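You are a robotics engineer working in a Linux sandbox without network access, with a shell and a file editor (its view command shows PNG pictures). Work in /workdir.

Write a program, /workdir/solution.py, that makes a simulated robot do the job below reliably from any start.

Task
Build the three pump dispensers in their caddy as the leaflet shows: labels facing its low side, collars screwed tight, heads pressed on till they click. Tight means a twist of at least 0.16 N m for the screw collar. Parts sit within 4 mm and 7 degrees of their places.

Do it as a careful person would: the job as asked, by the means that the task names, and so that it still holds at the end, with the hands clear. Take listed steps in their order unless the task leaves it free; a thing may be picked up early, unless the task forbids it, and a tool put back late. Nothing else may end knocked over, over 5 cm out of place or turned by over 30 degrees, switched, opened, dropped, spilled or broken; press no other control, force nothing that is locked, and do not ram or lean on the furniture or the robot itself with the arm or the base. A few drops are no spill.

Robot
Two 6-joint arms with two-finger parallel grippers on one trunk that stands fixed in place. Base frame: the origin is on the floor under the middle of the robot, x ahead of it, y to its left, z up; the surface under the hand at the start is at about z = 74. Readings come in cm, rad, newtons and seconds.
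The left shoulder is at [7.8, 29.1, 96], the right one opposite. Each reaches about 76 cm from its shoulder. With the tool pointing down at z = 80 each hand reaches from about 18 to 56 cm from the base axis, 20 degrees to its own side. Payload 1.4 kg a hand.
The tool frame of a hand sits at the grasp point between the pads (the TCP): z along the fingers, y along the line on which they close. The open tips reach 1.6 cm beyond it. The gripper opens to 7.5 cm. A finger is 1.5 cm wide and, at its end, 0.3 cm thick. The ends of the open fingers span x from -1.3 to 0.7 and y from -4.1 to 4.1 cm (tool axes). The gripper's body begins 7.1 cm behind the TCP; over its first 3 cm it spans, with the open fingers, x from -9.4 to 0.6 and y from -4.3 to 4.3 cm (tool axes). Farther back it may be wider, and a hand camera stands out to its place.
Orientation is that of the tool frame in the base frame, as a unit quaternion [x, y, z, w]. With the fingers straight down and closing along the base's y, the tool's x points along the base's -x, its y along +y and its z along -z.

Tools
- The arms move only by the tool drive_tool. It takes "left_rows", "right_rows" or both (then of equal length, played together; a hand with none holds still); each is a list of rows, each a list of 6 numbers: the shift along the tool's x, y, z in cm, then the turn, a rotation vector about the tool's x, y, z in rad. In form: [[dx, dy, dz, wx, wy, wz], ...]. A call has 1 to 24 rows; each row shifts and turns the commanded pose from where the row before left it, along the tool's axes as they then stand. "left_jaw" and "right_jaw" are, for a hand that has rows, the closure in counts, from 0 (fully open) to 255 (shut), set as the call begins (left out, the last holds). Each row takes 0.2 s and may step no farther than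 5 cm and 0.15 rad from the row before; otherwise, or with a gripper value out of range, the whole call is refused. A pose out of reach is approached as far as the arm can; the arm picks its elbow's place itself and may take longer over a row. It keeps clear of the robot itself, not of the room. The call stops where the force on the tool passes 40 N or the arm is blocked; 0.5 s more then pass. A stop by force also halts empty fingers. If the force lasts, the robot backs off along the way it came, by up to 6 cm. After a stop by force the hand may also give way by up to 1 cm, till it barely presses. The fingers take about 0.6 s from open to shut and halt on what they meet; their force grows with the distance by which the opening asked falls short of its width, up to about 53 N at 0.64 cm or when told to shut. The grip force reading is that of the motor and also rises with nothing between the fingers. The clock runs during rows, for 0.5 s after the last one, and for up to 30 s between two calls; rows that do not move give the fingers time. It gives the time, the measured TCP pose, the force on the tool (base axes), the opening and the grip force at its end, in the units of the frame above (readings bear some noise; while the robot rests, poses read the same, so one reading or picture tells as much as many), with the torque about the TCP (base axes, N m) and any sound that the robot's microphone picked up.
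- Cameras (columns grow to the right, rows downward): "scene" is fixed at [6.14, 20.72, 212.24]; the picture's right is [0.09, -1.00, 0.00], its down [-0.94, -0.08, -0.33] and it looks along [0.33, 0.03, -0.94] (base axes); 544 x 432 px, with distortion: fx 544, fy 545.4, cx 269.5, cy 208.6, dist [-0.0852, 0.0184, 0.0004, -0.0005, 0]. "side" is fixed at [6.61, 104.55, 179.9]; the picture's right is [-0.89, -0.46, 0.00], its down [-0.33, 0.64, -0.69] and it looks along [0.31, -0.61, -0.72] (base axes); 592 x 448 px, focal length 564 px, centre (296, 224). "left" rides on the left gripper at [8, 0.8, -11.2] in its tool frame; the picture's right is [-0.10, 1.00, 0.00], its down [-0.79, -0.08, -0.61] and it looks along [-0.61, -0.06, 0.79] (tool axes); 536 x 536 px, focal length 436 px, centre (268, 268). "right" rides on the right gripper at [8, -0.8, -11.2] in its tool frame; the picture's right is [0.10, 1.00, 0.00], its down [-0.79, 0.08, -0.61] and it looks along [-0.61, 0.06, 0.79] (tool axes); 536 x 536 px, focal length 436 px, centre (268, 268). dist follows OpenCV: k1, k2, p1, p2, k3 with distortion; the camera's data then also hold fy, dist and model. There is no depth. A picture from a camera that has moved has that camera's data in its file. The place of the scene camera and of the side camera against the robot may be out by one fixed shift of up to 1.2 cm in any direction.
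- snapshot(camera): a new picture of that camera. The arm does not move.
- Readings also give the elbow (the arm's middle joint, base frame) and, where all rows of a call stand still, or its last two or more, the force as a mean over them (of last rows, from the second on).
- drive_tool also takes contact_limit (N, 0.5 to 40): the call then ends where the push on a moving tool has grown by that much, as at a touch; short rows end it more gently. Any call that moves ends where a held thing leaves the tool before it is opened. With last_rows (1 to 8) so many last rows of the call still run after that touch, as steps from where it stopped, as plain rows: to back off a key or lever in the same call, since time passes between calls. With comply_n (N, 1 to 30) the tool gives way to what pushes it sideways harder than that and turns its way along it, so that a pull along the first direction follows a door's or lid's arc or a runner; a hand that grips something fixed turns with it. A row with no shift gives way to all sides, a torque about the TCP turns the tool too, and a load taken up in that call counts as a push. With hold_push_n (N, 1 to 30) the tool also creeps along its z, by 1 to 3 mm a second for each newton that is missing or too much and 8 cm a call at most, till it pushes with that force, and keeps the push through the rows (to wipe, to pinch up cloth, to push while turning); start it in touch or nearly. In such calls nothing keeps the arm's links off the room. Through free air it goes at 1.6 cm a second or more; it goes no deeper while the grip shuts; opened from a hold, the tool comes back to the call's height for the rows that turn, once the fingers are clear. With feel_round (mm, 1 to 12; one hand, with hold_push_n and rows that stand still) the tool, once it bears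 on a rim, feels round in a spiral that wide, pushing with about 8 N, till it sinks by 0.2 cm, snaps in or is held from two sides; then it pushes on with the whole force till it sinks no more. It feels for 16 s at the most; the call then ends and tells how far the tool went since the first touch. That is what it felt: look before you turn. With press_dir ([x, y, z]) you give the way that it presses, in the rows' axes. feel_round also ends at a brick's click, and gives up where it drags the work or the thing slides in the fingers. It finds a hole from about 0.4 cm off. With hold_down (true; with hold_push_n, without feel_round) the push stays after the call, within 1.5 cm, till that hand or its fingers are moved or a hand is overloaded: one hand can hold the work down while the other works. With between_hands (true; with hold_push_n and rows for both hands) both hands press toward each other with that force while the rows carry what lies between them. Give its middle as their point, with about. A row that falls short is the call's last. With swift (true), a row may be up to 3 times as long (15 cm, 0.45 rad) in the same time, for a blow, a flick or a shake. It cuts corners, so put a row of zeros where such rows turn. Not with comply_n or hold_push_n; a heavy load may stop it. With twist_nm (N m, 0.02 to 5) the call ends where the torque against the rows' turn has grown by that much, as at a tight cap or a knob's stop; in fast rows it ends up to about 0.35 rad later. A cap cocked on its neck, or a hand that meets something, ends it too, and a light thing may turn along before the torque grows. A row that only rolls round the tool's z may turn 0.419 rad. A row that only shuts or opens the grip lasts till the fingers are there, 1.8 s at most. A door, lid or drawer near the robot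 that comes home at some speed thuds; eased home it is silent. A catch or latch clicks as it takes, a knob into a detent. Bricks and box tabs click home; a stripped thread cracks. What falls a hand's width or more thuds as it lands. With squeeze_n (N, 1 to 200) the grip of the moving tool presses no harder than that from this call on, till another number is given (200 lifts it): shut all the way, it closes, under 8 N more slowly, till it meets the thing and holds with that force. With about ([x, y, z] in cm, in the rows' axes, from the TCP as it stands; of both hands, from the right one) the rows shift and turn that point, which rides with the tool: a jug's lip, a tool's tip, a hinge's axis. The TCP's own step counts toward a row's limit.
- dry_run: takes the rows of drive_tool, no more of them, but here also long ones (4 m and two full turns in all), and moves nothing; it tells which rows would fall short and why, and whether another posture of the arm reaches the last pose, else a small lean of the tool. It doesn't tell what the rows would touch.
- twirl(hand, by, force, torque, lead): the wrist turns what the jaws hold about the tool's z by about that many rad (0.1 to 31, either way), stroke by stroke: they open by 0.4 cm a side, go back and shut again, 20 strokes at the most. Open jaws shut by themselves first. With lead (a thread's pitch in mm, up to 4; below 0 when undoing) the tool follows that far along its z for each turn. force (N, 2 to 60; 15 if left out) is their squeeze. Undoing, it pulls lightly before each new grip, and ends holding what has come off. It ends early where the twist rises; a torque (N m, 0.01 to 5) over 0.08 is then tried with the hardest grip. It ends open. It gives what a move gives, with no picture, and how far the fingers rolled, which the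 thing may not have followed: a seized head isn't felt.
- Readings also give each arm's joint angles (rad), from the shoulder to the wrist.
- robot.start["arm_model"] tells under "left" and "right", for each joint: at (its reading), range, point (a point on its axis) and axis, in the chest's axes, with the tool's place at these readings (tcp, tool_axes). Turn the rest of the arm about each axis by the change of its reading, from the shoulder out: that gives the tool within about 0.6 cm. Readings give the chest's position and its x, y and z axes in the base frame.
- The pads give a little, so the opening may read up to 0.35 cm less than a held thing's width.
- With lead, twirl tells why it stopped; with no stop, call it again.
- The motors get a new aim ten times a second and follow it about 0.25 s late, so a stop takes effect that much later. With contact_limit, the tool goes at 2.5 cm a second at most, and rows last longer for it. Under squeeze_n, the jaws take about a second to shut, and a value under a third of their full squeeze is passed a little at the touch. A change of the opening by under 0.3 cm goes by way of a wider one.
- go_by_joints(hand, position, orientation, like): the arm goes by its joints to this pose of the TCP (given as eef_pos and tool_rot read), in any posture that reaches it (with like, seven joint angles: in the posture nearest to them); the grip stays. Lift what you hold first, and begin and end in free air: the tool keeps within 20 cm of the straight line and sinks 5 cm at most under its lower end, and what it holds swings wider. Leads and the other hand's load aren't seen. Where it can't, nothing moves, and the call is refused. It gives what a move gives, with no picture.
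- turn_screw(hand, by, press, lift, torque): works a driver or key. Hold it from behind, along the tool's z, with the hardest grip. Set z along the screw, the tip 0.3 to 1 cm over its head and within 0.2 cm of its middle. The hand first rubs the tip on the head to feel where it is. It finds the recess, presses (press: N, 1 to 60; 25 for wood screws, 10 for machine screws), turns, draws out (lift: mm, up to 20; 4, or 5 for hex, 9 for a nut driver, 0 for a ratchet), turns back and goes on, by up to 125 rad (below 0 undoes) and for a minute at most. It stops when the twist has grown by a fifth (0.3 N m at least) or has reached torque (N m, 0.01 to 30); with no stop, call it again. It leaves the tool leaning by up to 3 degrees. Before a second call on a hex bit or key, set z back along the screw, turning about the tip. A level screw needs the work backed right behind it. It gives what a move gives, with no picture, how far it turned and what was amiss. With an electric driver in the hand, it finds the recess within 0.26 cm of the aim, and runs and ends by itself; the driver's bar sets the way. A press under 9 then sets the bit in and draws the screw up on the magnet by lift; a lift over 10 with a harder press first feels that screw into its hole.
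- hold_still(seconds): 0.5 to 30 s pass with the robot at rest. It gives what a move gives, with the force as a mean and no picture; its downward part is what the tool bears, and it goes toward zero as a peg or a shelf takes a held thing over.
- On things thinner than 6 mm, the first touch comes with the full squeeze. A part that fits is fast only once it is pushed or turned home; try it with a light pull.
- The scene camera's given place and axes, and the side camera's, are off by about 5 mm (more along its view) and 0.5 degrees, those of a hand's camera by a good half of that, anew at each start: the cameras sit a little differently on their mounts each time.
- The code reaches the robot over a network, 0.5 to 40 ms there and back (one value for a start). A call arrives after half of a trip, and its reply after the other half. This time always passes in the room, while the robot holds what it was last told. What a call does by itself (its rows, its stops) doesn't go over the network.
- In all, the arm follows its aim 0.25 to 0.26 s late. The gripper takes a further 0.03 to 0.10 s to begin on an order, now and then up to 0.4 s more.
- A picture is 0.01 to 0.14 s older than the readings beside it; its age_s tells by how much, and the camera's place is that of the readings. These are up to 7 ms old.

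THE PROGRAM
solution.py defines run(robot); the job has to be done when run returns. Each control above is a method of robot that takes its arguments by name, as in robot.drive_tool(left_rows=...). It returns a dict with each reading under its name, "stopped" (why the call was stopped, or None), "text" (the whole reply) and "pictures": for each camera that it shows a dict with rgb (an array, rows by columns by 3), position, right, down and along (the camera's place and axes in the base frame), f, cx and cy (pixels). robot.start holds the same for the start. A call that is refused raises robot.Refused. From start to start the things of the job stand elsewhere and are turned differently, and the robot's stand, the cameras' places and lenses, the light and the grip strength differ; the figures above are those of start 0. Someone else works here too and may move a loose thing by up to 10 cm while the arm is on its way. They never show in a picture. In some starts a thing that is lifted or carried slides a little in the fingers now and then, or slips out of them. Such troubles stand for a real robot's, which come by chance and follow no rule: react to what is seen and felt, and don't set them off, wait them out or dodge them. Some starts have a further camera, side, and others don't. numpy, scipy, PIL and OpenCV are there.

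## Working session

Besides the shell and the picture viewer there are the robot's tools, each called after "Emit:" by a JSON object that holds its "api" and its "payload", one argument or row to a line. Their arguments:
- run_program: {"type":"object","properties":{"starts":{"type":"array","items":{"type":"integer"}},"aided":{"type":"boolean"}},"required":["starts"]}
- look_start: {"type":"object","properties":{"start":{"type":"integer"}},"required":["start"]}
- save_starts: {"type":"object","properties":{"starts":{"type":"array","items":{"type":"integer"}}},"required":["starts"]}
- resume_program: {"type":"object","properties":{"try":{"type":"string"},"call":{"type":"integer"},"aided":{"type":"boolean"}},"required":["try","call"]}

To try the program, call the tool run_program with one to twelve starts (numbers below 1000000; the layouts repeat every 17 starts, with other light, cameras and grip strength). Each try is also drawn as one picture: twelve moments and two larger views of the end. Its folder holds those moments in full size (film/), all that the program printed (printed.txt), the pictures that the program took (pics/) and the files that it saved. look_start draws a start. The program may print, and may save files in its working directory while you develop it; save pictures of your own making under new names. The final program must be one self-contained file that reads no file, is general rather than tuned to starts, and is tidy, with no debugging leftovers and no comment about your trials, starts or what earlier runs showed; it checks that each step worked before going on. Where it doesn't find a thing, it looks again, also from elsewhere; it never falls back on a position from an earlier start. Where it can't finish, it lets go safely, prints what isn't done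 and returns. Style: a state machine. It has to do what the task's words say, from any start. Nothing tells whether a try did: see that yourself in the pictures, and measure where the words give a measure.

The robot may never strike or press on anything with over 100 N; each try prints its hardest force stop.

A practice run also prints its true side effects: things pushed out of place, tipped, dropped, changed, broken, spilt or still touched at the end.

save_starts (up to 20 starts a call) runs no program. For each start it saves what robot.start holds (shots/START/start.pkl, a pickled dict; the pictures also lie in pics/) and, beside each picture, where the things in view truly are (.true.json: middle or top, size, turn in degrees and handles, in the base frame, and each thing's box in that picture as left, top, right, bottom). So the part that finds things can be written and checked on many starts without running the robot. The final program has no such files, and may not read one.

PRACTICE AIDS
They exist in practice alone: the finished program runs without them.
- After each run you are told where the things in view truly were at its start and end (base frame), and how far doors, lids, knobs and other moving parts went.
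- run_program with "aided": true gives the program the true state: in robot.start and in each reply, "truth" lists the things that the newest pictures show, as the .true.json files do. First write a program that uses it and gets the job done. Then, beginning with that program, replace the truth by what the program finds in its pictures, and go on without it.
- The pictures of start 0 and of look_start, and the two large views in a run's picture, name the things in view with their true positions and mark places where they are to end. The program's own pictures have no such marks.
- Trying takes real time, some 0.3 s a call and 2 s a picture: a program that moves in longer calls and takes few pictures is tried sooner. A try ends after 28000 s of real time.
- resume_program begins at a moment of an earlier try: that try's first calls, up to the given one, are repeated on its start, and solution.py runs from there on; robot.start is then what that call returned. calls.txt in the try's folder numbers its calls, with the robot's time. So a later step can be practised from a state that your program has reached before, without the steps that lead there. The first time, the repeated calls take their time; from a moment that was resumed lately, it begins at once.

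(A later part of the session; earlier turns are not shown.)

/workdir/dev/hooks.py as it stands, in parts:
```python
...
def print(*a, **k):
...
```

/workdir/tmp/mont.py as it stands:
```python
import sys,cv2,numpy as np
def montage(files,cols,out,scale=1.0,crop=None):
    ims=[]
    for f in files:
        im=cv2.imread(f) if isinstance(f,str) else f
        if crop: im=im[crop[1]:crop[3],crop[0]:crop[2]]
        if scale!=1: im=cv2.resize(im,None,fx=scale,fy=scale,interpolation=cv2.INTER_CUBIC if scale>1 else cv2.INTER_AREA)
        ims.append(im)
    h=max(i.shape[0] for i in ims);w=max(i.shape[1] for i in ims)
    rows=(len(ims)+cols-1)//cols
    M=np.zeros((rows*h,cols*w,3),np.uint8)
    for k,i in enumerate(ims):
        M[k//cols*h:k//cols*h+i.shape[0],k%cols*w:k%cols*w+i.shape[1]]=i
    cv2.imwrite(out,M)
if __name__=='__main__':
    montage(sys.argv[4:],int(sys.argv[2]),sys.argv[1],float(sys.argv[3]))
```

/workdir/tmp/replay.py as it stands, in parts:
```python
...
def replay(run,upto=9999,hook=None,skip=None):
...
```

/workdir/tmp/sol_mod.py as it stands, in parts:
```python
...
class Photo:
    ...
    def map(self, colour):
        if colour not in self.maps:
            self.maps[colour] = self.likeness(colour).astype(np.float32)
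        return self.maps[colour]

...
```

```bash
cd /workdir && cat tmp/L.sh; tmp/L.sh 014_start8 150 275 200 | grep -v "look scene\|look side"
```

```text
#!/bin/bash
# L.sh run from to
awk -v a=$2 -v b=$3 '{n=substr($1,2)+0} /^\[/{on=(n>=a&&n<=b)} on' /workdir/runs/$1/log.txt | sed -E 's/ [0-9]+s\]/]/; s/  +/ /g; s/\[ /[/g' | cut -c1-${4:-190}
[151] look left 0.3s sea1.00 sea1.00 sea1.00 cad0.93 col1.00
[151] seal true [35.1 16.4 77.3] yaw 64.0 tilt 0 err [0.13 0.18 -0.08] dyaw 0.0 lean 0.2 Q1.00/0.69 inhand [-0.1 -0. -0.03] [-0. 0. 0.1]
[151] == align seal of the green bottle 
[154] look left 0.2s gre0.76 sea1.00 cad0.97 bro0.58
[154] seal true [53.7 41. 90.4] yaw 87.0 tilt 0 err [0.06 0.33 0.02] dyaw -0.0 lean 0.1 Q1.00/0.70 inhand [-0.11 -0. -0.01] [-0. 0. 0.1]
[154] green true [54.1 41.1 81.3] yaw 137.0 tilt 0 err [0.06 0.28 -0.02] dyaw -0.8 lean 0.3
[156] look left 0.2s gre0.72 sea1.00 bro0.51
[156] seal true [54.1 41.2 88.6] yaw 86.0 tilt 1 err [-0.1 0.21 0.02] dyaw -0.0 lean 0.4 Q1.00/0.68 inhand [-0.11 -0. -0.01] [-0. 0.1 0.1]
[156] green true [54.1 41.1 81.3] yaw 137.0 tilt 0 err [0.05 0.27 -0.02] dyaw -0.7 lean 0.3
[156] == enter seal of the green bottle 
[157] settle 1 calls err 0.90 [0.02 -0.03 0.01]
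[158] look left 0.2s gre0.72 sea1.00 bro0.53
[158] seal true [54.3 41.1 88.3] yaw 91.0 tilt 1 err [-0.08 0.22 0.08] dyaw 0.0 lean 0.7 Q1.00/0.68 inhand [-0.11 0. -0.01] [-0. 0.1 0.1]
[158] green true [54.1 41.1 81.3] yaw 137.0 tilt 0 err [0.05 0.28 -0.02] dyaw -0.6 lean 0.3
[159] settle 1 calls err 0.77 [-0.01 0.03 0.02]
[160] st F [-1.1, 0.4, 2.1] M [-0.02, 0.01, -0.02] lag [2 39 -7 -1 11 -14] open 2.28 off 0.03 0.74 
[161] st F [-2.0, -0.7, 1.4] M [0.01, 0.02, -0.01] lag [2 33 -3 -1 11 -14] open 2.28 off 0.09 0.76 
[161] PRINT seal of the green bottle: it caught on the rim
[161] seal true [54.1 41.2 87.9] yaw 90.0 tilt 0 err [0.1 0.21 0.08] dyaw -0.0 lean 0.2
[161] == recover seal of the green bottle 
[163] == choose seal of the green bottle 
[163] == align seal of the green bottle 
[165] look left 0.2s gre0.78 sea1.00 cad1.00 bro0.58
[165] seal true [54.2 41.1 90.5] yaw 87.0 tilt 0 err [-0.07 0.23 0.03] dyaw -0.0 lean 0.3 Q1.00/0.68 inhand [-0.11 0. 0. ] [-0.1 0.1 0.1]
[165] green true [54.1 41.1 81.3] yaw 136.0 tilt 0 err [0.06 0.2 -0.02] dyaw -0.1 lean 0.3
[167] look left 0.2s gre0.76 sea1.00 bro0.56
[167] seal true [54.2 41.1 88.9] yaw 87.0 tilt 0 err [-0.03 0.21 0.04] dyaw -0.0 lean 0.4 Q1.00/0.67 inhand [-0.11 0. 0.01] [-0.1 0. 0.1]
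[167] green true [54.1 41.1 81.3] yaw 136.0 tilt 0 err [0.08 0.2 -0.02] dyaw -0.0 lean 0.3
[167] == enter seal of the green bottle 
[171] settle 4 calls err 2.15 [-0.02 -0.02 -0.29]
[172] look left 0.2s gre0.71 sea1.00 bro0.48
[172] seal true [54.2 41. 88.1] yaw 87.0 tilt 0 err [0.02 0.25 0.01] dyaw 0.0 lean 0.3 Q1.00/0.36 inhand [-0.11 0. 0. ] [-0.1 0.1 0.1]
[172] green true [54.1 41.1 81.3] yaw 136.0 tilt 0 err [0.08 0.21 -0.02] dyaw -0.1 lean 0.3
[177] settle 5 calls err 1.18 [0.02 0.03 -0.12]
[178] st F [-1.0, -0.7, -0.2] M [-0.03, 0.04, -0.01] lag [3 20 -2 -4 11 7] open 2.28 off 0.09 0.44 
[178] == release seal of the green bottle 
[180] jaws (3.88,) 3.91 0.1
[182] look left 0.3s fin0.98 fin0.99 gre0.73 sea1.00 cad0.95 bro0.73
[182] seal true [54.2 41. 87.2] yaw 89.0 tilt 0 err [0.01 0.3 0.02] dyaw -0.0 lean 0.5 Q1.00/0.62 
[182] green true [54.1 41.1 81.3] yaw 136.0 tilt 0 err [0.07 0.22 -0.02] dyaw -0.1 lean 0.3
[182] == verify seal of the green bottle 
[182] == choose seal of the green bottle 
[184] == approach seal of the brown bottle left cost 0.89 tilt 25 [46.02 19.42 73.99] 
[185] jaws (4.82,) 4.81 0.0
[187] look left 0.5s fin0.99 fin1.00 sea1.00 sea1.00 cad0.91 rac0.96 col0.99 hea0.96 pum0.71
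[187] seal true [46. 19.2 74.6] yaw -108.0 tilt 0 err [0.05 0.22 0.03] dyaw -0.0 lean 0.0 Q1.00/1.00 
[187] == grasp seal of the brown bottle 
[188] settle 0 calls err 0.62 [0.07 -0.12 0.17]
[189] look left 0.4s fin0.99 fin0.99 sea1.00 rac0.98 col0.86 hea1.00
[189] seal true [46. 19.2 74.6] yaw -108.0 tilt 0 err [0.05 0.22 0.03] dyaw -0.0 lean 0.0 Q1.00/1.00 
[190] settle 0 calls err 0.80 [0.08 -0.08 -0.01]
[191] jaws (0, 40) 2.28 38.6
[193] look left 0.4s sea1.00 sea1.00 rac0.84 col0.98 hea0.96 pum0.61
[193] seal true [46.2 19.2 77.2] yaw -108.0 tilt 0 err [0.09 0.14 -0.11] dyaw -0.0 lean 0.5 Q1.00/0.76 inhand [0.06 -0. 0.06] [-0. 0. 0.1]
[193] == align seal of the brown bottle 
[195] look left 0.3s blu0.72 sea1.00 sea1.00 cad0.98 bro0.69
[195] seal true [59.4 35.2 90.5] yaw -84.0 tilt 0 err [0.06 0.21 -0.04] dyaw 0.0 lean 0.3 Q1.00/0.81 inhand [0.06 -0. 0.08] [-0. 0.1 0.1]
[195] brown true [59.5 35.4 81.3] yaw 133.0 tilt 0 err [0.06 0.29 0. ] dyaw 0.2 lean 0.1
[197] look left 0.6s blu0.72 sea0.72 cad0.96 bro0.55
[197] seal true [59.5 35.4 88.7] yaw -83.0 tilt 0 err [-0.01 0.24 -0.07] dyaw 0.0 lean 0.3 Q0.72/0.79 inhand [0.06 -0. 0.09] [-0. 0.1 0.1]
[197] brown true [59.5 35.4 81.3] yaw 133.0 tilt 0 err [0.05 0.3 0. ] dyaw 0.2 lean 0.1
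[197] == enter seal of the brown bottle 
[201] settle 4 calls err 0.87 [0.03 -0.02 -0.05]
[202] look left 0.6s blu0.66 sea0.67 cad0.96 bro0.57
[202] seal true [59.6 35.5 88.4] yaw -83.0 tilt 0 err [0.06 0.26 -0.03] dyaw -0.0 lean 0.1 Q0.67/0.79 inhand [0.06 -0. 0.09] [-0. 0.2 0.1]
[202] brown true [59.5 35.4 81.3] yaw 133.0 tilt 0 err [0.04 0.29 0. ] dyaw 0.2 lean 0.1
[207] settle 5 calls err 1.00 [0.01 0.01 -0.12]
[208] st F [-2.4, -0.9, -0.5] M [0.01, -0.06, -0.01] lag [-6 26 -6 15 -6 8] open 2.28 off 0.02 0.74 
[209] st F [0.5, 0.3, 1.7] M [0.01, 0.0, -0.02] lag [-6 31 -8 17 -6 8] open 2.28 off 0.03 0.69 
[209] PRINT seal of the brown bottle: it caught on the rim
[209] seal true [59.5 35.4 87.9] yaw -84.0 tilt 1 err [0.06 0.28 0.04] dyaw -0.0 lean 0.5
[209] == recover seal of the brown bottle 
[211] == choose seal of the brown bottle 
[211] == align seal of the brown bottle 
[213] look left 0.3s blu0.70 sea1.00 sea1.00 cad0.98 bro0.62
[213] seal true [59.2 35.5 90.1] yaw -83.0 tilt 1 err [0.03 0.27 0.01] dyaw 0.0 lean 0.9 Q1.00/0.79 inhand [0.05 -0. 0.11] [-0. 0.2 0.1]
[213] brown true [59.5 35.4 81.3] yaw 133.0 tilt 0 err [-0.04 0.29 0. ] dyaw 0.3 lean 0.1
[215] look left 0.7s blu0.71 sea1.00 sea0.68 cad0.96 bro0.56
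[215] seal true [59.3 35.5 88.8] yaw -83.0 tilt 0 err [-0.07 0.26 -0.22] dyaw -0.0 lean 0.6 Q0.68/0.79 inhand [0.05 -0. 0.11] [-0. 0.2 0.1]
[215] brown true [59.5 35.4 81.3] yaw 133.0 tilt 0 err [-0.03 0.3 0. ] dyaw 0.4 lean 0.1
[215] == enter seal of the brown bottle 
[219] settle 4 calls err 2.54 [0.13 0.01 0.1 ]
[220] look left 0.6s blu0.72 sea0.72 cad0.94 bro0.55
[220] seal true [59.6 35.5 88.5] yaw -84.0 tilt 1 err [0.03 0.26 -0.02] dyaw 0.0 lean 0.6 Q0.72/0.79 inhand [0.05 -0. 0.11] [-0. 0.2 0.1]
[220] brown true [59.5 35.4 81.3] yaw 133.0 tilt 0 err [-0.03 0.28 0. ] dyaw 0.3 lean 0.1
[224] settle 4 calls err 0.89 [0.03 -0.01 -0.09]
[225] st F [-0.2, 0.8, 0.4] M [0.02, -0.02, 0.01] lag [4 33 -10 20 -2 -11] open 2.28 off 0.05 0.97 
[226] st F [-2.6, -0.4, 1.7] M [0.03, 0.0, 0.0] lag [4 27 -9 15 -2 -9] open 2.28 off 0.14 0.70 
[226] PRINT seal of the brown bottle: it caught on the rim
[226] seal true [59.3 35.4 88. ] yaw -84.0 tilt 0 err [0.04 0.23 -0.05] dyaw -0.0 lean 0.6
[226] == recover seal of the brown bottle 
[228] == choose seal of the brown bottle 
[228] == align seal of the brown bottle 
[230] look left 0.3s blu0.71 sea1.00 sea0.98 cad0.96 bro0.65
[230] seal true [59.3 35.4 90.5] yaw -84.0 tilt 0 err [0.04 0.32 -0. ] dyaw 0.0 lean 0.2 Q0.98/0.79 inhand [0.04 -0. 0.12] [-0. 0.2 0.1]
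[230] brown true [59.5 35.4 81.3] yaw 133.0 tilt 0 err [-0.05 0.38 0.01] dyaw 0.3 lean 0.1
[232] look left 0.2s blu0.72 sea0.86 cad0.96 bro0.58
[232] seal true [59.5 35.4 89.1] yaw -84.0 tilt 1 err [-0.09 0.34 -0. ] dyaw -0.0 lean 0.4 Q0.86/0.79 inhand [0.04 -0. 0.12] [-0. 0.2 0.1]
[232] brown true [59.5 35.4 81.3] yaw 133.0 tilt 0 err [-0.06 0.37 0.01] dyaw 0.4 lean 0.1
[232] == enter seal of the brown bottle 
[234] settle 2 calls err 1.10 [-0.05 0. -0.02]
[235] look left 0.6s blu0.70 sea0.68 cad0.88 bro0.56
[235] seal true [59.5 35.4 88.4] yaw -83.0 tilt 0 err [-0.05 0.31 0. ] dyaw 0.0 lean 0.2 Q0.68/0.79 inhand [0.04 -0. 0.12] [-0. 0.2 0.1]
[235] brown true [59.5 35.4 81.3] yaw 133.0 tilt 0 err [-0.07 0.37 0.01] dyaw 0.4 lean 0.1
[235] settle 0 calls err 0.87 [-0.04 0.02 0.01]
[236] st F [-0.1, -0.4, 0.8] M [0.02, 0.06, -0.01] lag [-3 39 -16 2 -5 6] open 2.28 off 0.18 0.93 
[237] st F [-0.3, 0.0, 1.1] M [-0.01, 0.02, -0.03] lag [-3 31 -18 3 -5 6] open 2.28 off 0.15 0.71 
[237] PRINT seal of the brown bottle: it caught on the rim
[237] seal true [59.5 35.3 88. ] yaw -83.0 tilt 1 err [0.04 0.38 -0.04] dyaw 0.0 lean 0.4
[237] == recover seal of the brown bottle 
[239] == choose seal of the brown bottle 
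[239] == align seal of the brown bottle 
[241] look left 0.2s blu0.74 sea1.00 sea1.00 cad0.92 bro0.57
[241] seal true [59.1 35.5 90. ] yaw -84.0 tilt 1 err [0.03 0.23 -0.1 ] dyaw 0.0 lean 0.8 Q1.00/0.79 inhand [0.04 -0. 0.12] [-0. 0.2 0.1]
[241] brown true [59.5 35.4 81.3] yaw 133.0 tilt 0 err [-0.02 0.31 0.01] dyaw 0.3 lean 0.1
[243] look left 0.6s blu0.72 sea0.74 cad0.92 bro0.57
[243] seal true [59.3 35.4 88.7] yaw -83.0 tilt 0 err [-0. 0.33 0.06] dyaw -0.0 lean 0.3 Q0.74/0.79 inhand [0.04 -0. 0.13] [-0. 0.2 0.1]
[243] brown true [59.5 35.4 81.3] yaw 133.0 tilt 0 err [-0.04 0.3 0.01] dyaw 0.3 lean 0.1
[243] == enter seal of the brown bottle 
[247] settle 4 calls err 4.61 [-0.22 -0.03 -0.28]
[248] look left 0.2s blu0.68 sea1.00 cad0.96 bro0.52
[248] seal true [59.3 35.4 88.1] yaw -83.0 tilt 1 err [0.01 0.29 -0.04] dyaw 0.0 lean 0.9 Q1.00/0.72 inhand [0.04 -0. 0.13] [-0. 0.2 0.1]
[248] brown true [59.5 35.4 81.3] yaw 133.0 tilt 0 err [-0.04 0.34 0.01] dyaw 0.3 lean 0.1
[251] settle 3 calls err 0.78 [0. 0.02 -0.07]
[252] st F [-3.9, -0.2, 0.9] M [0.01, 0.0, 0.02] lag [-3 19 -2 -14 -3 -10] open 2.28 off 0.10 0.68 
[253] st F [-2.5, -0.1, -0.2] M [-0.01, 0.03, 0.01] lag [-3 28 -6 -10 -3 -10] open 2.28 off 0.13 0.68 
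[253] PRINT seal of the brown bottle: it caught on the rim
[253] seal true [59.5 35.5 87.9] yaw -84.0 tilt 0 err [0.06 0.3 0.03] dyaw -0.0 lean 0.3
[253] == recover seal of the brown bottle 
[255] == choose seal of the brown bottle 
[255] == align seal of the brown bottle 
[257] look left 0.3s blu0.74 sea1.00 sea1.00 cad0.94 bro0.64
[257] seal true [59.3 35.5 90.2] yaw -84.0 tilt 0 err [0.04 0.21 -0. ] dyaw -0.0 lean 0.6 Q1.00/0.79 inhand [0.04 -0. 0.13] [-0. 0.2 0.1]
[257] brown true [59.5 35.5 81.3] yaw 133.0 tilt 0 err [-0.04 0.19 0.01] dyaw 0.3 lean 0.1
[259] look left 0.7s blu0.70 sea1.00 sea0.70 cad0.96 bro0.56
[259] seal true [59.4 35.5 88.9] yaw -84.0 tilt 0 err [-0.17 0.19 -0.16] dyaw 0.0 lean 0.4 Q0.70/0.79 inhand [0.04 -0. 0.13] [-0. 0.2 0.1]
[259] brown true [59.5 35.5 81.3] yaw 133.0 tilt 0 err [-0.05 0.18 0.01] dyaw 0.3 lean 0.1
[259] == enter seal of the brown bottle 
[263] settle 4 calls err 1.98 [0.03 -0.01 -0.25]
[264] look left 0.6s blu0.70 sea0.65 cad0.96 bro0.51
[264] seal true [59.5 35.4 88.3] yaw -83.0 tilt 1 err [-0. 0.28 -0.04] dyaw 0.0 lean 0.5 Q0.65/0.79 inhand [0.04 -0. 0.13] [-0. 0.2 0.1]
[264] brown true [59.5 35.5 81.3] yaw 133.0 tilt 0 err [-0.05 0.18 0.01] dyaw 0.3 lean 0.1
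[271] settle 7 calls err 1.50 [-0.07 -0.01 0.02]
[272] st F [-1.6, -0.2, 1.8] M [0.0, 0.03, -0.01] lag [2 22 8 9 14 7] open 2.28 off 0.12 0.86 
[273] st F [-2.5, -0.8, 2.2] M [0.02, -0.02, -0.03] lag [4 28 8 9 15 7] open 2.28 off 0.13 0.88 
[273] PRINT seal of the brown bottle: it caught on the rim
[273] seal true [59.2 35.4 88. ] yaw -83.0 tilt 1 err [0.13 0.35 0.13] dyaw -0.0 lean 0.7
[273] == recover seal of the brown bottle 
[275] == choose seal of the brown bottle 
[275] == align seal of the brown bottle 
```

```bash
cd /workdir && tmp/L.sh 014_start7 105 152 170 | grep -v "look scene\|look side"; tmp/L.sh 014_start7 228 250 170; echo; tmp/L.sh 014_start0 510 572 170 | grep -v "look scene\|look side"
```

```text
[105] jaws (0, 45) 2.3 41.3
[107] look left 1.0s cad0.96 bro0.63 pum0.73 MISS blue vcad2.9
[107] blue true [38.1 47.9 81.9] yaw -167.0 tilt 1 err [0.44 0.18 0.5 ] dyaw 1.5 lean 0.2 Q-1.00/0.84 inhand [0. 0. 0.] [0. 0. 0.]
[107] == align blue bottle 
[109] look left 1.8s gre0.72 cad0.95 bro0.73 rac0.88 col1.00 col1.00 hea0.82 hea1.00 pum0.81 MISS blue vgre3.0 vcad2.9
[109] blue true [30.8 32.8 86.6] yaw 176.0 tilt 0 err [0.44 0.08 0.51] dyaw 1.8 lean 0.2 Q-1.00/0.84 inhand [0. 0. 0.] [0. 0. 0.]
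[109] caddy true [38.8 32.6 77.1] yaw 178.0 tilt 0 err [0.47 0.11 0.01] dyaw -0.2 lean 0.0
[111] look left 1.8s gre0.74 cad0.95 bro0.71 rac0.95 col1.00 col1.00 hea0.82 hea1.00 pum0.73 MISS blue vgre3.0 vcad2.9
[111] blue true [30.7 33. 84.7] yaw 176.0 tilt 0 err [0.5 -0. 0.47] dyaw 1.7 lean 0.2 Q-1.00/0.84 inhand [0. 0. 0.] [0. 0. 0.]
[111] caddy true [38.8 32.6 77.1] yaw 178.0 tilt 0 err [0.47 0.11 0.01] dyaw -0.2 lean 0.0
[111] == thread blue bottle 
[112] settle 1 calls err 0.58 [-0.01 0.04 -0.03]
[113] st F [-0.4, -0.6, 0.9] M [0.03, -0.01, -0.03] lag [-3 10 11 -10 -8 12] open 2.27 off 0.19 0.83 
[114] look left 1.2s gre1.00 cad0.98 bro0.56 rac0.95 hea0.84 vgre3.0 vcad2.9
[114] blue true [30.9 32.9 81.7] yaw 176.0 tilt 0 err [0.49 0.07 0.41] dyaw 1.7 lean 0.2 Q-1.00/0.52 inhand [0. 0. 0.] [0. 0. 0.]
[114] caddy true [38.8 32.6 77.1] yaw 178.0 tilt 0 err [0.47 0.1 0.01] dyaw -0.2 lean 0.0
[115] st F [1.1, -0.7, -0.9] M [0.06, 0.02, 0.03] lag [-3 -15 5 -10 -14 -12] open 2.27 off 0.11 0.78 
[116] look left 1.3s gre1.00 cad0.95 bro0.60 rac0.96 hea0.85 vgre3.0 vcad2.9
[116] blue true [30.9 32.9 81.6] yaw 176.0 tilt 0 err [0.47 0.07 0.5 ] dyaw 1.7 lean 0.3 Q-1.00/0.51 inhand [0. 0. 0.] [0. 0. 0.]
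[116] caddy true [38.8 32.6 77.1] yaw 178.0 tilt 0 err [0.47 0.1 0.01] dyaw -0.2 lean 0.0
[116] == enter blue bottle 
[120] settle 4 calls err 1.01 [-0.01 0.03 0.07]
[121] look left 1.4s gre0.98 cad0.94 bro0.54 rac0.96 hea0.85 hea1.00 vgre3.0 vcad2.9
[121] blue true [31.1 33.1 81.3] yaw 176.0 tilt 1 err [0.45 0.03 0.45] dyaw 1.8 lean 0.7 Q-1.00/0.50 inhand [0. 0. 0.] [0. 0. 0.]
[121] caddy true [38.8 32.6 77.1] yaw 178.0 tilt 0 err [0.47 0.1 0.01] dyaw -0.2 lean 0.0
[124] settle 3 calls err 1.13 [-0.01 0.02 0.1 ]
[125] st F [-2.2, -0.6, 8.5] M [-0.03, 0.13, -0.01] lag [2 35 10 -22 7 6] open 2.27 off 0.28 0.39 
[126] st F [-3.1, -1.0, 12.3] M [0.04, -0.01, 0.0] lag [0 42 12 -22 7 6] open 2.27 off 0.35 0.42 
[126] PRINT blue bottle: it caught on the rim
[126] blue true [31.1 33.1 81.3] yaw 177.0 tilt 0 err [0.53 -0.02 0.43] dyaw 1.7 lean 0.3
[126] == recover blue bottle 
[128] == choose blue bottle 
[128] == align blue bottle 
[130] look left 1.7s gre0.74 cad0.92 bro0.71 rac0.95 col1.00 col1.00 hea0.81 hea1.00 pum0.72 MISS blue vgre3.0 vcad2.9
[130] blue true [30.8 33.1 86.6] yaw 175.0 tilt 0 err [0.49 -0. 0.44] dyaw 2.3 lean 0.2 Q-1.00/0.84 inhand [0. 0. 0.] [0. 0. 0.]
[130] caddy true [38.8 32.6 77.1] yaw 178.0 tilt 0 err [0.47 0.11 0.01] dyaw -0.3 lean 0.0
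[132] look left 1.2s gre0.74 cad0.95 bro0.71 rac0.96 col1.00 hea0.79 hea1.00 MISS blue vgre3.0 vcad2.9
[132] blue true [31. 32.9 84.8] yaw 176.0 tilt 0 err [0.45 -0. 0.48] dyaw 1.7 lean 0.2 Q-1.00/0.84 inhand [0. 0. 0.] [0. 0. 0.]
[132] caddy true [38.8 32.6 77.1] yaw 178.0 tilt 0 err [0.47 0.11 0.01] dyaw -0.3 lean 0.0
[132] == thread blue bottle 
[135] settle 3 calls err 1.06 [-0.01 -0.11 -0.06]
[136] st F [-0.1, 0.2, 0.8] M [0.01, -0.03, 0.03] lag [-6 9 9 -10 -9 -13] open 2.27 off 0.16 0.89 
[137] look left 1.2s gre0.98 cad0.99 bro0.58 rac0.97 hea0.85 vgre3.0 vcad2.9
[137] blue true [31. 32.9 81.8] yaw 176.0 tilt 0 err [0.44 0.03 0.42] dyaw 1.9 lean 0.2 Q-1.00/0.52 inhand [0. 0. 0.] [0. 0. 0.]
[137] caddy true [38.8 32.6 77.1] yaw 178.0 tilt 0 err [0.47 0.11 0.01] dyaw -0.3 lean 0.0
[138] st F [0.7, -0.7, 0.1] M [-0.04, 0.02, -0.01] lag [-5 -23 9 -11 10 -11] open 2.27 off 0.16 0.74 
[139] look left 1.2s gre1.00 cad0.94 bro0.57 rac0.95 hea0.82 vgre3.0 vcad2.9
[139] blue true [30.9 32.9 81.6] yaw 176.0 tilt 0 err [0.48 0.05 0.44] dyaw 1.7 lean 0.2 Q-1.00/0.51 inhand [0. 0. 0.] [0. 0. 0.]
[139] caddy true [38.8 32.6 77.1] yaw 178.0 tilt 0 err [0.47 0.1 0.01] dyaw -0.3 lean 0.0
[139] == enter blue bottle 
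[143] settle 4 calls err 2.59 [-0.04 0.01 0.24]
[144] look left 1.5s gre1.00 cad0.96 bro0.56 rac0.95 col1.00 hea0.83 pum0.58 vgre3.0 vcad2.9
[144] blue true [31. 33.1 81.4] yaw 174.0 tilt 1 err [0.49 0.07 0.49] dyaw 1.6 lean 1.4 Q-1.00/0.51 inhand [0. 0. 0.] [0. 0. 0.]
[144] caddy true [38.8 32.6 77.1] yaw 178.0 tilt 0 err [0.47 0.1 0.01] dyaw -0.3 lean 0.0
[149] settle 5 calls err 1.00 [-0.03 -0.01 0.07]
[150] st F [-2.3, -0.7, 8.6] M [0.04, 0.2, 0.05] lag [7 43 2 -19 11 -17] open 2.27 off 0.29 0.42 
[151] st F [-1.7, -0.7, 10.9] M [0.02, 0.17, 0.04] lag [5 39 9 -23 11 -17] open 2.27 off 0.33 0.43 
[151] PRINT blue bottle: it caught on the rim
[151] blue true [31.1 33.1 81.3] yaw 175.0 tilt 0 err [0.49 -0.02 0.44] dyaw 2.4 lean 0.4
[151] == recover blue bottle 
[229] settle 7 calls err 1.96 [0.1 -0. 0.08]
[230] st F [0.0, -0.2, 8.8] M [0.0, 0.18, 0.01] lag [-6 41 1 -9 12 7] open 2.27 off 0.29 0.38 
[231] st F [-0.4, -2.9, 8.3] M [-0.03, 0.17, -0.03] lag [-4 40 3 -11 12 7] open 2.27 off 0.30 0.42 
[231] PRINT blue bottle: it caught on the rim
[231] blue true [31.1 33.1 81.3] yaw 176.0 tilt 0 err [0.44 0.03 0.43] dyaw 2.4 lean 0.6
[231] == recover blue bottle 
[233] TEXT stopped in row 7 (left hand): the held thing left the tool; the commanded pose is now the measured one ['stopped in row 7 (left hand): the held thing left the 
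[233] PRINT blue bottle: the blue slipped out of the left hand
[233] blue true [30.9 33. 81.3] yaw 178.0 tilt 0 err [0.35 0.18 5.6 ] dyaw -0.9 lean 0.4
[233] == recover blue bottle 
[233] == choose blue bottle 
[234] STAND from None blue true [30.9 33. 81.3] yaw 178.0 tilt 0 err [-3.57 -0.91 -1.2 ] dyaw 0.9 lean 0.0
[234] look scene 1.7s cad0.40 MISS seal
[235] look side 1.6s MISS blue
[238] STAND from [38.6 17.09 74. ] head true [36.5 16.7 75.1] yaw -79.0 tilt 0 err [0.6 -0.01 -0. ] dyaw 3.5 lean 0.0
[238] look left 2.9s gre0.74 cad0.74 bro0.68 rac0.98 col1.00 hea1.00 hea1.00 MISS blue MISS collar vgre3.0 vcad2.9
[240] look left 0.6s blu0.53 sea0.97 cad0.83 rac0.99 col1.00 hea0.83 hea1.00 pum0.48 vblu0.0 vcad3.5
[242] look left 0.5s gre0.84 sea1.00 cad0.82 bro0.75 col1.00
[245] look left 0.8s gre0.55 sea0.94 cad0.81 bro0.88 rac0.97 col0.99 hea1.00 pum0.67 pum0.56
[247] look left 1.1s gre0.78 sea0.88 cad0.68 bro0.79 col0.89 hea0.98 MISS blue
[247] PRINT blue bottle: got no clear view of the blue
[247] blue true [30.9 33. 81.3] yaw 178.0 tilt 0 err [1.25 0.04 -1.2 ] dyaw 0.3 lean 0.0
[247] == recover blue bottle 
[247] == choose blue bottle 
[248] STAND from None blue true [30.9 33. 81.3] yaw 178.0 tilt 0 err [-0.37 -0.31 -1.2 ] dyaw 1.5 lean 0.0
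[248] look scene 1.9s cad0.40 MISS seal
[249] look side 0.8s 

[511] look left 0.5s blu0.58 cad0.99 bro0.60 rac1.00 col1.00 col1.00 col1.00 pum1.00 pum0.84 pum0.97
[511] collar true [48.9 34.1 93.7] yaw -85.0 tilt 0 err [0.45 -0.12 0.05] dyaw 0.0 lean 0.3 Q1.00/0.62 inhand [0.03 -0. -0.03] [0. -0.1 -0.1]
[511] brown true [48.7 34.2 81.3] yaw -79.0 tilt 0 err [0.51 -0.18 0.02] dyaw -0.3 lean 0.1
[511] == thread collar of the brown bottle 
[512] settle 1 calls err 0.76 [0.07 0.01 -0.08]
[513] st F [2.2, 0.5, 0.6] M [0.01, 0.0, 0.02] lag [0 -36 37 -29 -7 -11] open 3.08 off 0.19 3.05 
[514] look left 0.6s gre0.74 blu0.55 cad0.97 bro0.60 rac1.00 col0.98 col1.00 col0.99 pum1.00 pum0.85
[514] collar true [48.9 34.2 90.8] yaw -85.0 tilt 1 err [0.46 -0.17 0.12] dyaw -0.0 lean 0.3 Q0.99/0.62 inhand [0.03 -0. -0.03] [0. -0.2 -0.2]
[514] brown true [48.7 34.2 81.3] yaw -79.0 tilt 0 err [0.51 -0.19 0.02] dyaw -0.3 lean 0.1
[515] st F [3.1, 0.8, -0.1] M [-0.03, 0.03, -0.01] lag [2 -27 18 -17 6 -10] open 3.08 off 0.06 2.23 
[516] look left 0.5s gre0.84 blu0.55 cad0.96 bro0.60 rac1.00 col1.00 col1.00 col0.90 pum0.98
[516] collar true [48.8 34.2 90.1] yaw -86.0 tilt 1 err [0.44 -0.18 0.03] dyaw -0.0 lean 0.6 Q0.90/0.62 inhand [0.03 -0. -0.04] [0. -0.2 -0.2]
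[516] brown true [48.7 34.2 81.3] yaw -79.0 tilt 0 err [0.51 -0.18 0.02] dyaw -0.3 lean 0.1
[516] == enter collar of the brown bottle 
[520] settle 4 calls err 2.19 [-0.02 -0.11 -0.05]
[521] look left 0.4s gre0.91 blu0.52 cad0.99 bro0.57 rac1.00 col1.00 col1.00 col0.98 pum1.00
[521] collar true [48.7 34.1 89.5] yaw -87.0 tilt 1 err [0.54 -0.12 0. ] dyaw 0.0 lean 0.4 Q0.98/0.53 inhand [0.03 -0. -0.04] [0.1 -0.3 -0.2]
[521] brown true [48.7 34.2 81.3] yaw -79.0 tilt 0 err [0.51 -0.19 0.01] dyaw -0.3 lean 0.1
[527] settle 6 calls err 1.39 [-0. -0.06 -0.06]
[528] st F [-0.6, 0.5, 3.0] M [0.01, 0.02, 0.03] lag [0 31 15 -15 -7 -6] open 3.08 off 0.09 1.43 
[529] st F [-0.5, 0.9, 3.3] M [0.01, 0.05, 0.01] lag [0 30 15 -15 -7 -6] open 3.08 off 0.08 1.35 
[529] PRINT collar of the brown bottle: it caught on the rim
[529] collar true [48.8 34.1 89.3] yaw -90.0 tilt 1 err [0.44 -0.14 -0.03] dyaw -0.0 lean 0.6
[529] == recover collar of the brown bottle 
[531] == choose collar of the brown bottle 
[531] == align collar of the brown bottle 
[533] look left 0.4s blu0.60 cad0.99 bro0.65 rac1.00 col1.00 col1.00 pum0.98 pum1.00
[533] collar true [48.7 34.1 95.4] yaw -86.0 tilt 0 err [0.46 -0.07 0.12] dyaw -0.0 lean 0.1 Q1.00/0.62 inhand [0.03 -0. -0.04] [0.1 -0.3 -0.3]
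[533] brown true [48.7 34.2 81.3] yaw -79.0 tilt 0 err [0.51 -0.18 0.01] dyaw -0.5 lean 0.1
[535] look left 0.4s blu0.58 cad0.99 bro0.59 rac1.00 col0.98 col1.00 col1.00 pum0.95 pum0.97
[535] collar true [48.8 34.2 93.5] yaw -86.0 tilt 0 err [0.44 -0.14 0.13] dyaw 0.0 lean 0.2 Q1.00/0.62 inhand [0.03 -0. -0.04] [0.1 -0.3 -0.3]
[535] brown true [48.7 34.2 81.3] yaw -79.0 tilt 0 err [0.51 -0.18 0.01] dyaw -0.6 lean 0.1
[535] == thread collar of the brown bottle 
[535] settle 0 calls err 0.75 [0.04 0.04 0.16]
[536] st F [-0.5, -0.3, 0.3] M [0.02, 0.01, 0.02] lag [-1 15 25 -24 5 12] open 3.08 off 0.02 2.88 
[537] look left 0.6s gre0.90 blu0.55 cad0.99 bro0.62 rac1.00 col1.00 col1.00 col0.99 pum0.98 pum0.97
[537] collar true [48.8 34.2 90.8] yaw -86.0 tilt 0 err [0.42 -0.15 0.08] dyaw -0.0 lean 0.2 Q0.99/0.62 inhand [0.03 -0. -0.04] [0.1 -0.3 -0.3]
[537] brown true [48.7 34.2 81.3] yaw -79.0 tilt 0 err [0.51 -0.18 0.01] dyaw -0.6 lean 0.1
[538] st F [0.2, 0.1, 0.1] M [0.0, 0.06, -0.03] lag [-3 14 25 -22 5 -7] open 3.08 off 0.12 1.97 
[539] look left 1.2s gre0.87 blu0.51 cad1.00 bro0.60 rac1.00 col0.95 col1.00 col0.81 pum1.00
[539] collar true [48.7 34.2 89.8] yaw -86.0 tilt 1 err [0.52 -0.19 0.06] dyaw -0.0 lean 0.1 Q0.81/0.62 inhand [0.03 -0. -0.04] [0.1 -0.4 -0.3]
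[539] brown true [48.7 34.2 81.3] yaw -79.0 tilt 0 err [0.51 -0.19 0.01] dyaw -0.5 lean 0.1
[539] == enter collar of the brown bottle 
[543] settle 4 calls err 2.17 [-0.06 -0.08 -0.09]
[544] look left 0.5s gre0.75 blu0.49 cad0.99 bro0.60 rac1.00 col1.00 col1.00 col0.98 pum0.97
[544] collar true [48.8 34. 89.3] yaw -87.0 tilt 1 err [0.42 -0.11 0.08] dyaw -0.0 lean 0.9 Q0.98/0.52 inhand [0.03 -0. -0.04] [0.1 -0.4 -0.4]
[544] brown true [48.7 34.2 81.3] yaw -79.0 tilt 0 err [0.51 -0.19 0.01] dyaw -0.5 lean 0.1
[549] settle 5 calls err 1.10 [0.04 -0.01 -0.05]
[550] st F [-0.8, 0.4, 2.7] M [0.02, 0.06, -0.01] lag [-1 32 16 -13 -8 -8] open 3.08 off 0.09 1.33 
[551] st F [-1.7, 0.5, 3.2] M [0.04, 0.02, 0.0] lag [-1 32 16 -13 -8 -8] open 3.08 off 0.09 1.34 
[551] PRINT collar of the brown bottle: it caught on the rim
[551] collar true [48.8 34.1 89.2] yaw -90.0 tilt 1 err [0.47 -0.11 0.05] dyaw 0.0 lean 0.7
[551] == recover collar of the brown bottle 
[553] == choose collar of the brown bottle 
[553] == align collar of the brown bottle 
[555] look left 0.5s blu0.58 cad1.00 bro0.60 rac1.00 col1.00 col1.00 pum1.00 pum1.00
[555] collar true [48.7 34.2 95.4] yaw -86.0 tilt 1 err [0.41 -0.17 0.13] dyaw 0.0 lean 0.2 Q1.00/0.62 inhand [0.03 -0. -0.04] [0.1 -0.4 -0.4]
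[555] brown true [48.7 34.2 81.3] yaw -79.0 tilt 0 err [0.51 -0.25 0.01] dyaw -0.4 lean 0.1
[557] look left 0.4s blu0.58 cad0.99 bro0.58 rac1.00 col0.95 col1.00 col1.00 pum1.00 pum1.00
[557] collar true [48.8 34.2 93.6] yaw -86.0 tilt 0 err [0.49 -0.14 0.09] dyaw 0.0 lean 0.1 Q1.00/0.62 inhand [0.03 -0. -0.04] [0.1 -0.4 -0.4]
[557] brown true [48.7 34.2 81.3] yaw -79.0 tilt 0 err [0.52 -0.23 0.01] dyaw -0.4 lean 0.1
[557] == thread collar of the brown bottle 
[558] settle 1 calls err 0.61 [0.01 -0.05 0.07]
[559] st F [2.5, 0.7, 0.2] M [-0.03, -0.01, 0.03] lag [-4 -33 31 -27 5 -13] open 3.08 off 0.07 2.83 
[560] look left 0.4s gre0.98 blu0.55 cad0.99 bro0.60 rac1.00 col0.98 col1.00 col0.99 pum1.00
[560] collar true [48.8 34.1 90.7] yaw -85.0 tilt 0 err [0.5 -0.12 0.08] dyaw -0.0 lean 0.3 Q0.99/0.62 inhand [0.03 -0. -0.04] [0.1 -0.4 -0.4]
[560] brown true [48.7 34.2 81.3] yaw -79.0 tilt 0 err [0.52 -0.23 0.01] dyaw -0.4 lean 0.1
[561] st F [3.1, 0.3, 0.7] M [-0.03, 0.05, 0.0] lag [2 -32 29 -26 7 -11] open 3.08 off 0.07 2.11 
[562] look left 1.3s gre0.93 blu0.52 cad1.00 bro0.62 rac1.00 col1.00 col1.00 col0.84 pum0.96
[562] collar true [48.8 34.1 90. ] yaw -85.0 tilt 0 err [0.48 -0.1 0.05] dyaw -0.0 lean 0.3 Q0.84/0.62 inhand [0.03 -0. -0.04] [0.1 -0.5 -0.5]
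[562] brown true [48.7 34.2 81.3] yaw -79.0 tilt 0 err [0.52 -0.23 0.01] dyaw -0.4 lean 0.1
[562] == enter collar of the brown bottle 
[565] settle 3 calls err 0.78 [0.02 -0.01 0.05]
[566] look left 0.4s gre0.93 blu0.49 cad0.99 bro0.57 rac1.00 col1.00 col0.98
[566] collar true [48.8 34.1 89.5] yaw -89.0 tilt 1 err [0.46 -0.16 0.03] dyaw -0.0 lean 0.5 Q0.98/0.54 inhand [0.03 -0. -0.04] [0.1 -0.5 -0.5]
[566] brown true [48.7 34.2 81.3] yaw -79.0 tilt 0 err [0.52 -0.23 0.01] dyaw -0.3 lean 0.1
[567] settle 1 calls err 0.77 [-0.01 0.01 -0.03]
[568] st F [-0.3, 0.7, 2.4] M [0.06, 0.0, -0.01] lag [0 33 17 -17 -11 -6] open 3.08 off 0.09 1.35 
[569] st F [-2.5, 0.6, 1.5] M [0.03, -0.01, -0.01] lag [0 26 17 -17 -12 -6] open 3.08 off 0.07 1.06 
[569] PRINT collar of the brown bottle: it caught on the rim
[569] collar true [48.7 34.1 88.9] yaw -90.0 tilt 1 err [0.5 -0.18 0.07] dyaw 0.0 lean 0.9
[569] == recover collar of the brown bottle 
[571] == choose collar of the brown bottle 
[571] == align collar of the brown bottle 
```

```bash
cd /workdir && ls runs; grep -l "hold_push_n" dev/* runs/*/calls.txt 2>/dev/null; grep -h "hold_push\|feel_round" runs/*/calls.txt | cut -c1-260 | head -20; du -sh runs; df -h . | tail -1
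```

```text
002_start1
003_start0
004_start11
004_start12
004_start2
005_start19
006_start2
006_start5
007_start2
007_start5
008_start12
008_start13
009_start12
010_start12
011_start12
012_start12
013_start0
013_start13
013_start7
013_start8
014_start0
014_start1
014_start13
014_start3
014_start7
014_start8
dev/ex4.py
2.6G	runs
/dev/vda        252G  4.1G   78G   6% /
```

```bash
cd /workdir && python tmp/mont.py tmp/m.png 2 1 runs/014_start7/o0103_left.jpg runs/014_start7/o0107_left.jpg runs/014_start7/o0109_left.jpg runs/014_start7/o0121_left.jpg 2>&1 | tail -1; ls runs/014_start7/o010*; cat tmp/replay.py tmp/rec.py
```

```text
runs/014_start7/o0101_left.jpg
runs/014_start7/o0103_left.jpg
runs/014_start7/o0107_left.jpg
runs/014_start7/o0109_left.jpg
"""Runs the present perception over the events of a recorded run."""
from lib import *
from rec import records
class Robot:
    def __init__(s,start): s.start=start
def decode(p): return {**p,'rgb':cv2.imdecode(p['rgb'],1)} if p['rgb'].ndim<3 else p
MID={'seal':(0,0,.64),'pump':(0,0,-3.6),'caddy':(0,0,3.1),'collar':(0,0,1.1),'head':(0,-1.55,1.1)}
def err(t,truth):
    c=S.apply(t.T,MID.get(t.kind,(0,0,6.1)));o=[a for a in truth if KIND.get(a['name'])==t.kind]
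    if not o: return np.full(3,np.nan)
    return c-min((np.array(a['centre'],float) for a in o),key=lambda p:np.linalg.norm(p-c))
def events(run):
    f=open(f'/workdir/runs/{run}/events.pkl','rb');E=[]
    try:
        while 1: E.append(pickle.load(f))
    except (EOFError,pickle.UnpicklingError): return E[0] if isinstance(E[0],list) else E
def replay(run,upto=9999,hook=None,skip=None):
    R=records(run);E=events(run)
    w=S.World(Robot(R[0]));truth=R[0].get('truth')
    get=lambda i:None if i is None else w.tools[i] if isinstance(i,str) else w.things[i]
    for n,state,op,*a in E:
        if n>upto: break
        if op=='update': w.tools[a[0]].update(*a[1:])
        elif op=='look':
            n+=not a[1]
            if n>=len(R): break
            if skip and skip(n,state,a[0]): continue
            pic=R[0]['pictures'][a[0]] if a[1] else decode(R[n][2]['pictures'][a[0]])
            if n: truth=R[n][2].get('truth',truth)
            st=w.look(a[0],pic,a[2])
            if hook: hook(w,n,state,a[0],pic,st,truth)
        elif op=='lose': w.lose(get(a[0]))
        elif op=='loosen': get(a[0]).loosen(a[1])
        elif op=='attach':
            t=get(a[0]);t.attach(get(a[1]),a[2])
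            if state=='release': t.anchor[2,3]=S.PARTS[t.kind].seat or S.CADDY_FLOOR;w.let_go=t
        elif op=='take': w.take(get(a[0]),get(a[1]),a[2])
        elif op=='put':
            t,p,T,d,before,grip=get(a[0]),get(a[1]),*a[2:]
            if isinstance(p,S.Tool): w.take(t,p,grip)
            elif p is None: t.put(None,S.shift((t.p-before[:3,3])*(1,1,0))@T,d)
            else:
                e=S.inverse(p.T)@t.T
                t.put(p,T if p.kind!='caddy' else S.standing((e[0,3],e[1,3],T[2,3]),S.yaw_of(e)),d);t.fitted=True;w.let_go=None
    return w
import pickle,cv2,numpy as np
def records(run):
    f=open(f'/workdir/runs/{run}/rec.pkl','rb');out=[pickle.load(f)]
    try:
        while 1: out.append(pickle.load(f))
    except (EOFError,pickle.UnpicklingError): return out
```

```bash
cd /workdir && python tmp/mont.py tmp/m.png 3 1 runs/014_start7/o0103_left.jpg runs/014_start7/o0107_left.jpg runs/014_start7/o0109_left.jpg; tmp/L.sh 014_start7 98 107; cat dev/ex4.py | head -40
```

```text
[98] look side 0.5s pum0.42 pum0.40
[98] == approach blue bottle left cost 0.67 tilt 10 [38.66 48. 74.01] 
[99] jaws (4.82,) 4.79 0.0
[101] look left 0.5s fin0.99 fin0.99 gre0.52 blu0.50 sea0.97 cad0.59 bro0.65 rac1.00 hea0.90 vgre3.0 vcad2.9
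[101] blue true [38.2 47.9 80.1] yaw -166.0 tilt 0 err [0.45 0.12 0.01] dyaw 0.3 lean 0.0 Q0.50/0.92 
[101] == grasp blue bottle 
[102] settle 0 calls err 0.73 [0.2 0.06 -0.05]
[103] look left 0.5s fin0.99 fin0.94 gre0.44 blu0.47 cad0.68 vgre3.0 vcad2.9
[103] blue true [38.2 47.9 80.1] yaw -166.0 tilt 0 err [0.46 0.13 0.01] dyaw 0.3 lean 0.0 Q0.47/0.95 
[104] settle 0 calls err 0.47 [-0.01 0.06 -0.02]
[105] jaws (0, 45) 2.3 41.3
[107] look left 1.0s cad0.96 bro0.63 pum0.73 MISS blue vcad2.9
[107] blue true [38.1 47.9 81.9] yaw -167.0 tilt 1 err [0.44 0.18 0.5 ] dyaw 1.5 lean 0.2 Q-1.00/0.84 inhand [0. 0. 0.] [0. 0. 0.]
[107] == align blue bottle 
def run(robot):
    b=Bot(robot);rng=np.random.default_rng(0);h='left'
    def tag(t): b.log[-1]['tag']=t
    try:
        for name,P,R in (('A',(36,36,94),toolR(.2,0)),('B',(56,30,98),toolR(0,.7))):
            b.joints(h,P,R,still=2);q=ik(h,np.array(P,float),R)
            for d in list(range(3,37,3))+list(range(33,-37,-3)):
                b.play(h,[fk(h,q+d*.001)]*2);tag('stair'+name)
            B=np.array([6,17,16,15,12,13])*.001
            for i in range(22):
                now=ik(h,*pose(b.last,h));d=rng.choice([-1,1],6)*rng.choice([2,4,8,16,30],6)*.001-.3*(now-q)
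                b.play(h,[fk(h,now+d+B*np.sign(d))]*3);tag('jump'+name);b.log[-1]['want']=now+d
            for i in range(8):
                t=q+rng.normal(0,.02,6)
                b.play(h,[fk(h,t+B*a*(-1)**k) for k,a in enumerate(np.linspace(2,.6,12))]+[fk(h,t)]*2);tag('dith'+name);b.log[-1]['want']=t
        P0=np.array(PRESS,float)
        for name,R in (('V',toolR(math.atan2(P0[1]-30,P0[0]-6),0)),('T',toolR(math.atan2(P0[1]-30,P0[0]-6),.6))):
            b.joints(h,P0+[0,0,20],R,jaw=255);b.line(h,P0+[0,0,3],still=2);b.err(h,'above')
            for dz in (2,1,.5,0,-.5,-1,-1.5,-2,-3,-2,-1,0,1,3):
                b.line(h,P0+[0,0,dz],still=2);b.err(h,name+str(dz));tag('press'+name)
            r=b.line(h,P0+[0,0,-3],step=.5,contact_limit=8);print(r['text']);b.err(h,'stopped')
            r=robot.drive_tool(left_rows=[[0]*6]*3);b.note('drive',r,h=h);b.err(h,'zero')
            b.line(h,b.cmd[h][0]+[0,0,5],still=2);b.err(h,'up5')
            b.line(h,b.cmd[h][0]+[0,0,-3],still=2);b.err(h,'down3')
            r=robot.drive_tool(left_rows=[[0]*6]*10,hold_push_n=15,press_dir=list(map(float,R.T@[0,0,-1])));b.note('drive',r,h=h);print(r['text']);b.err(h,'push')
            r=robot.drive_tool(left_rows=[[0]*6]*3);b.note('drive',r,h=h);b.err(h,'zero')
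            b.line(h,b.cmd[h][0]+[0,0,5],still=2);b.err(h,'up5')
            b.line(h,P0+[0,0,20],still=2);b.err(h,'up20')
    finally: b.save()
PRESS=(41,32,75.7)
```

View /workdir/tmp/m.png

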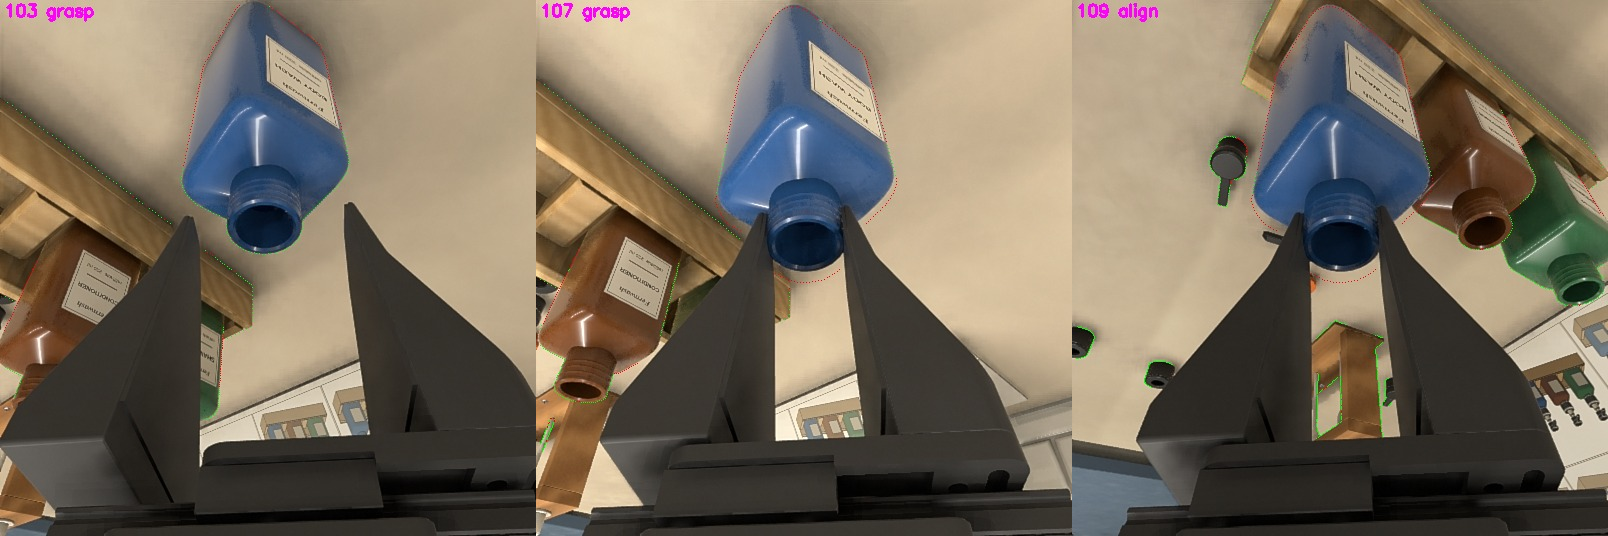

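```bash
cd /workdir && export OMP_NUM_THREADS=1 OPENBLAS_NUM_THREADS=1 && cat > tmp/t_maps.py <<'E'
from replay import *
run=sys.argv[1];ns=[int(a) for a in sys.argv[2].split(',')];ims=[]
def hook(w,n,state,cam,pic,st,truth):
    if n in ns:
        p=st.photo
        m=np.dstack([p.map('blue'),p.map('green'),p.map('brown')])*255
        ims.append(np.hstack([np.clip(p.image[:,:,::-1]*170,0,255),m]).astype(np.uint8))
        for u,v in eval(sys.argv[3]) if len(sys.argv)>3 else (): print(n,u,v,p.light[v,u].round(2),p.red[v,u].round(3),p.yellow[v,u].round(3))
replay(run,max(ns),hook)
cv2.imwrite('/workdir/tmp/m.png',np.vstack(ims))
E
python tmp/t_maps.py 014_start7 103,109 "[(205,100),(215,60),(195,150),(325,90),(338,130),(315,50)]"
```

```text
103 205 100 0.83 -0.028 -0.076
103 215 60 0.86 -0.016 -0.048
103 195 150 0.73 -0.051 -0.123
103 325 90 1.12 -0.008 -0.006
103 338 130 0.62 -0.041 -0.103
103 315 50 0.58 -0.039 -0.082
109 205 100 0.7 -0.004 -0.045
109 215 60 0.67 0.018 -0.015
109 195 150 0.64 -0.038 -0.093
109 325 90 0.96 -0.003 -0.006
109 338 130 0.99 -0.003 -0.007
109 315 50 0.55 -0.021 -0.08
```

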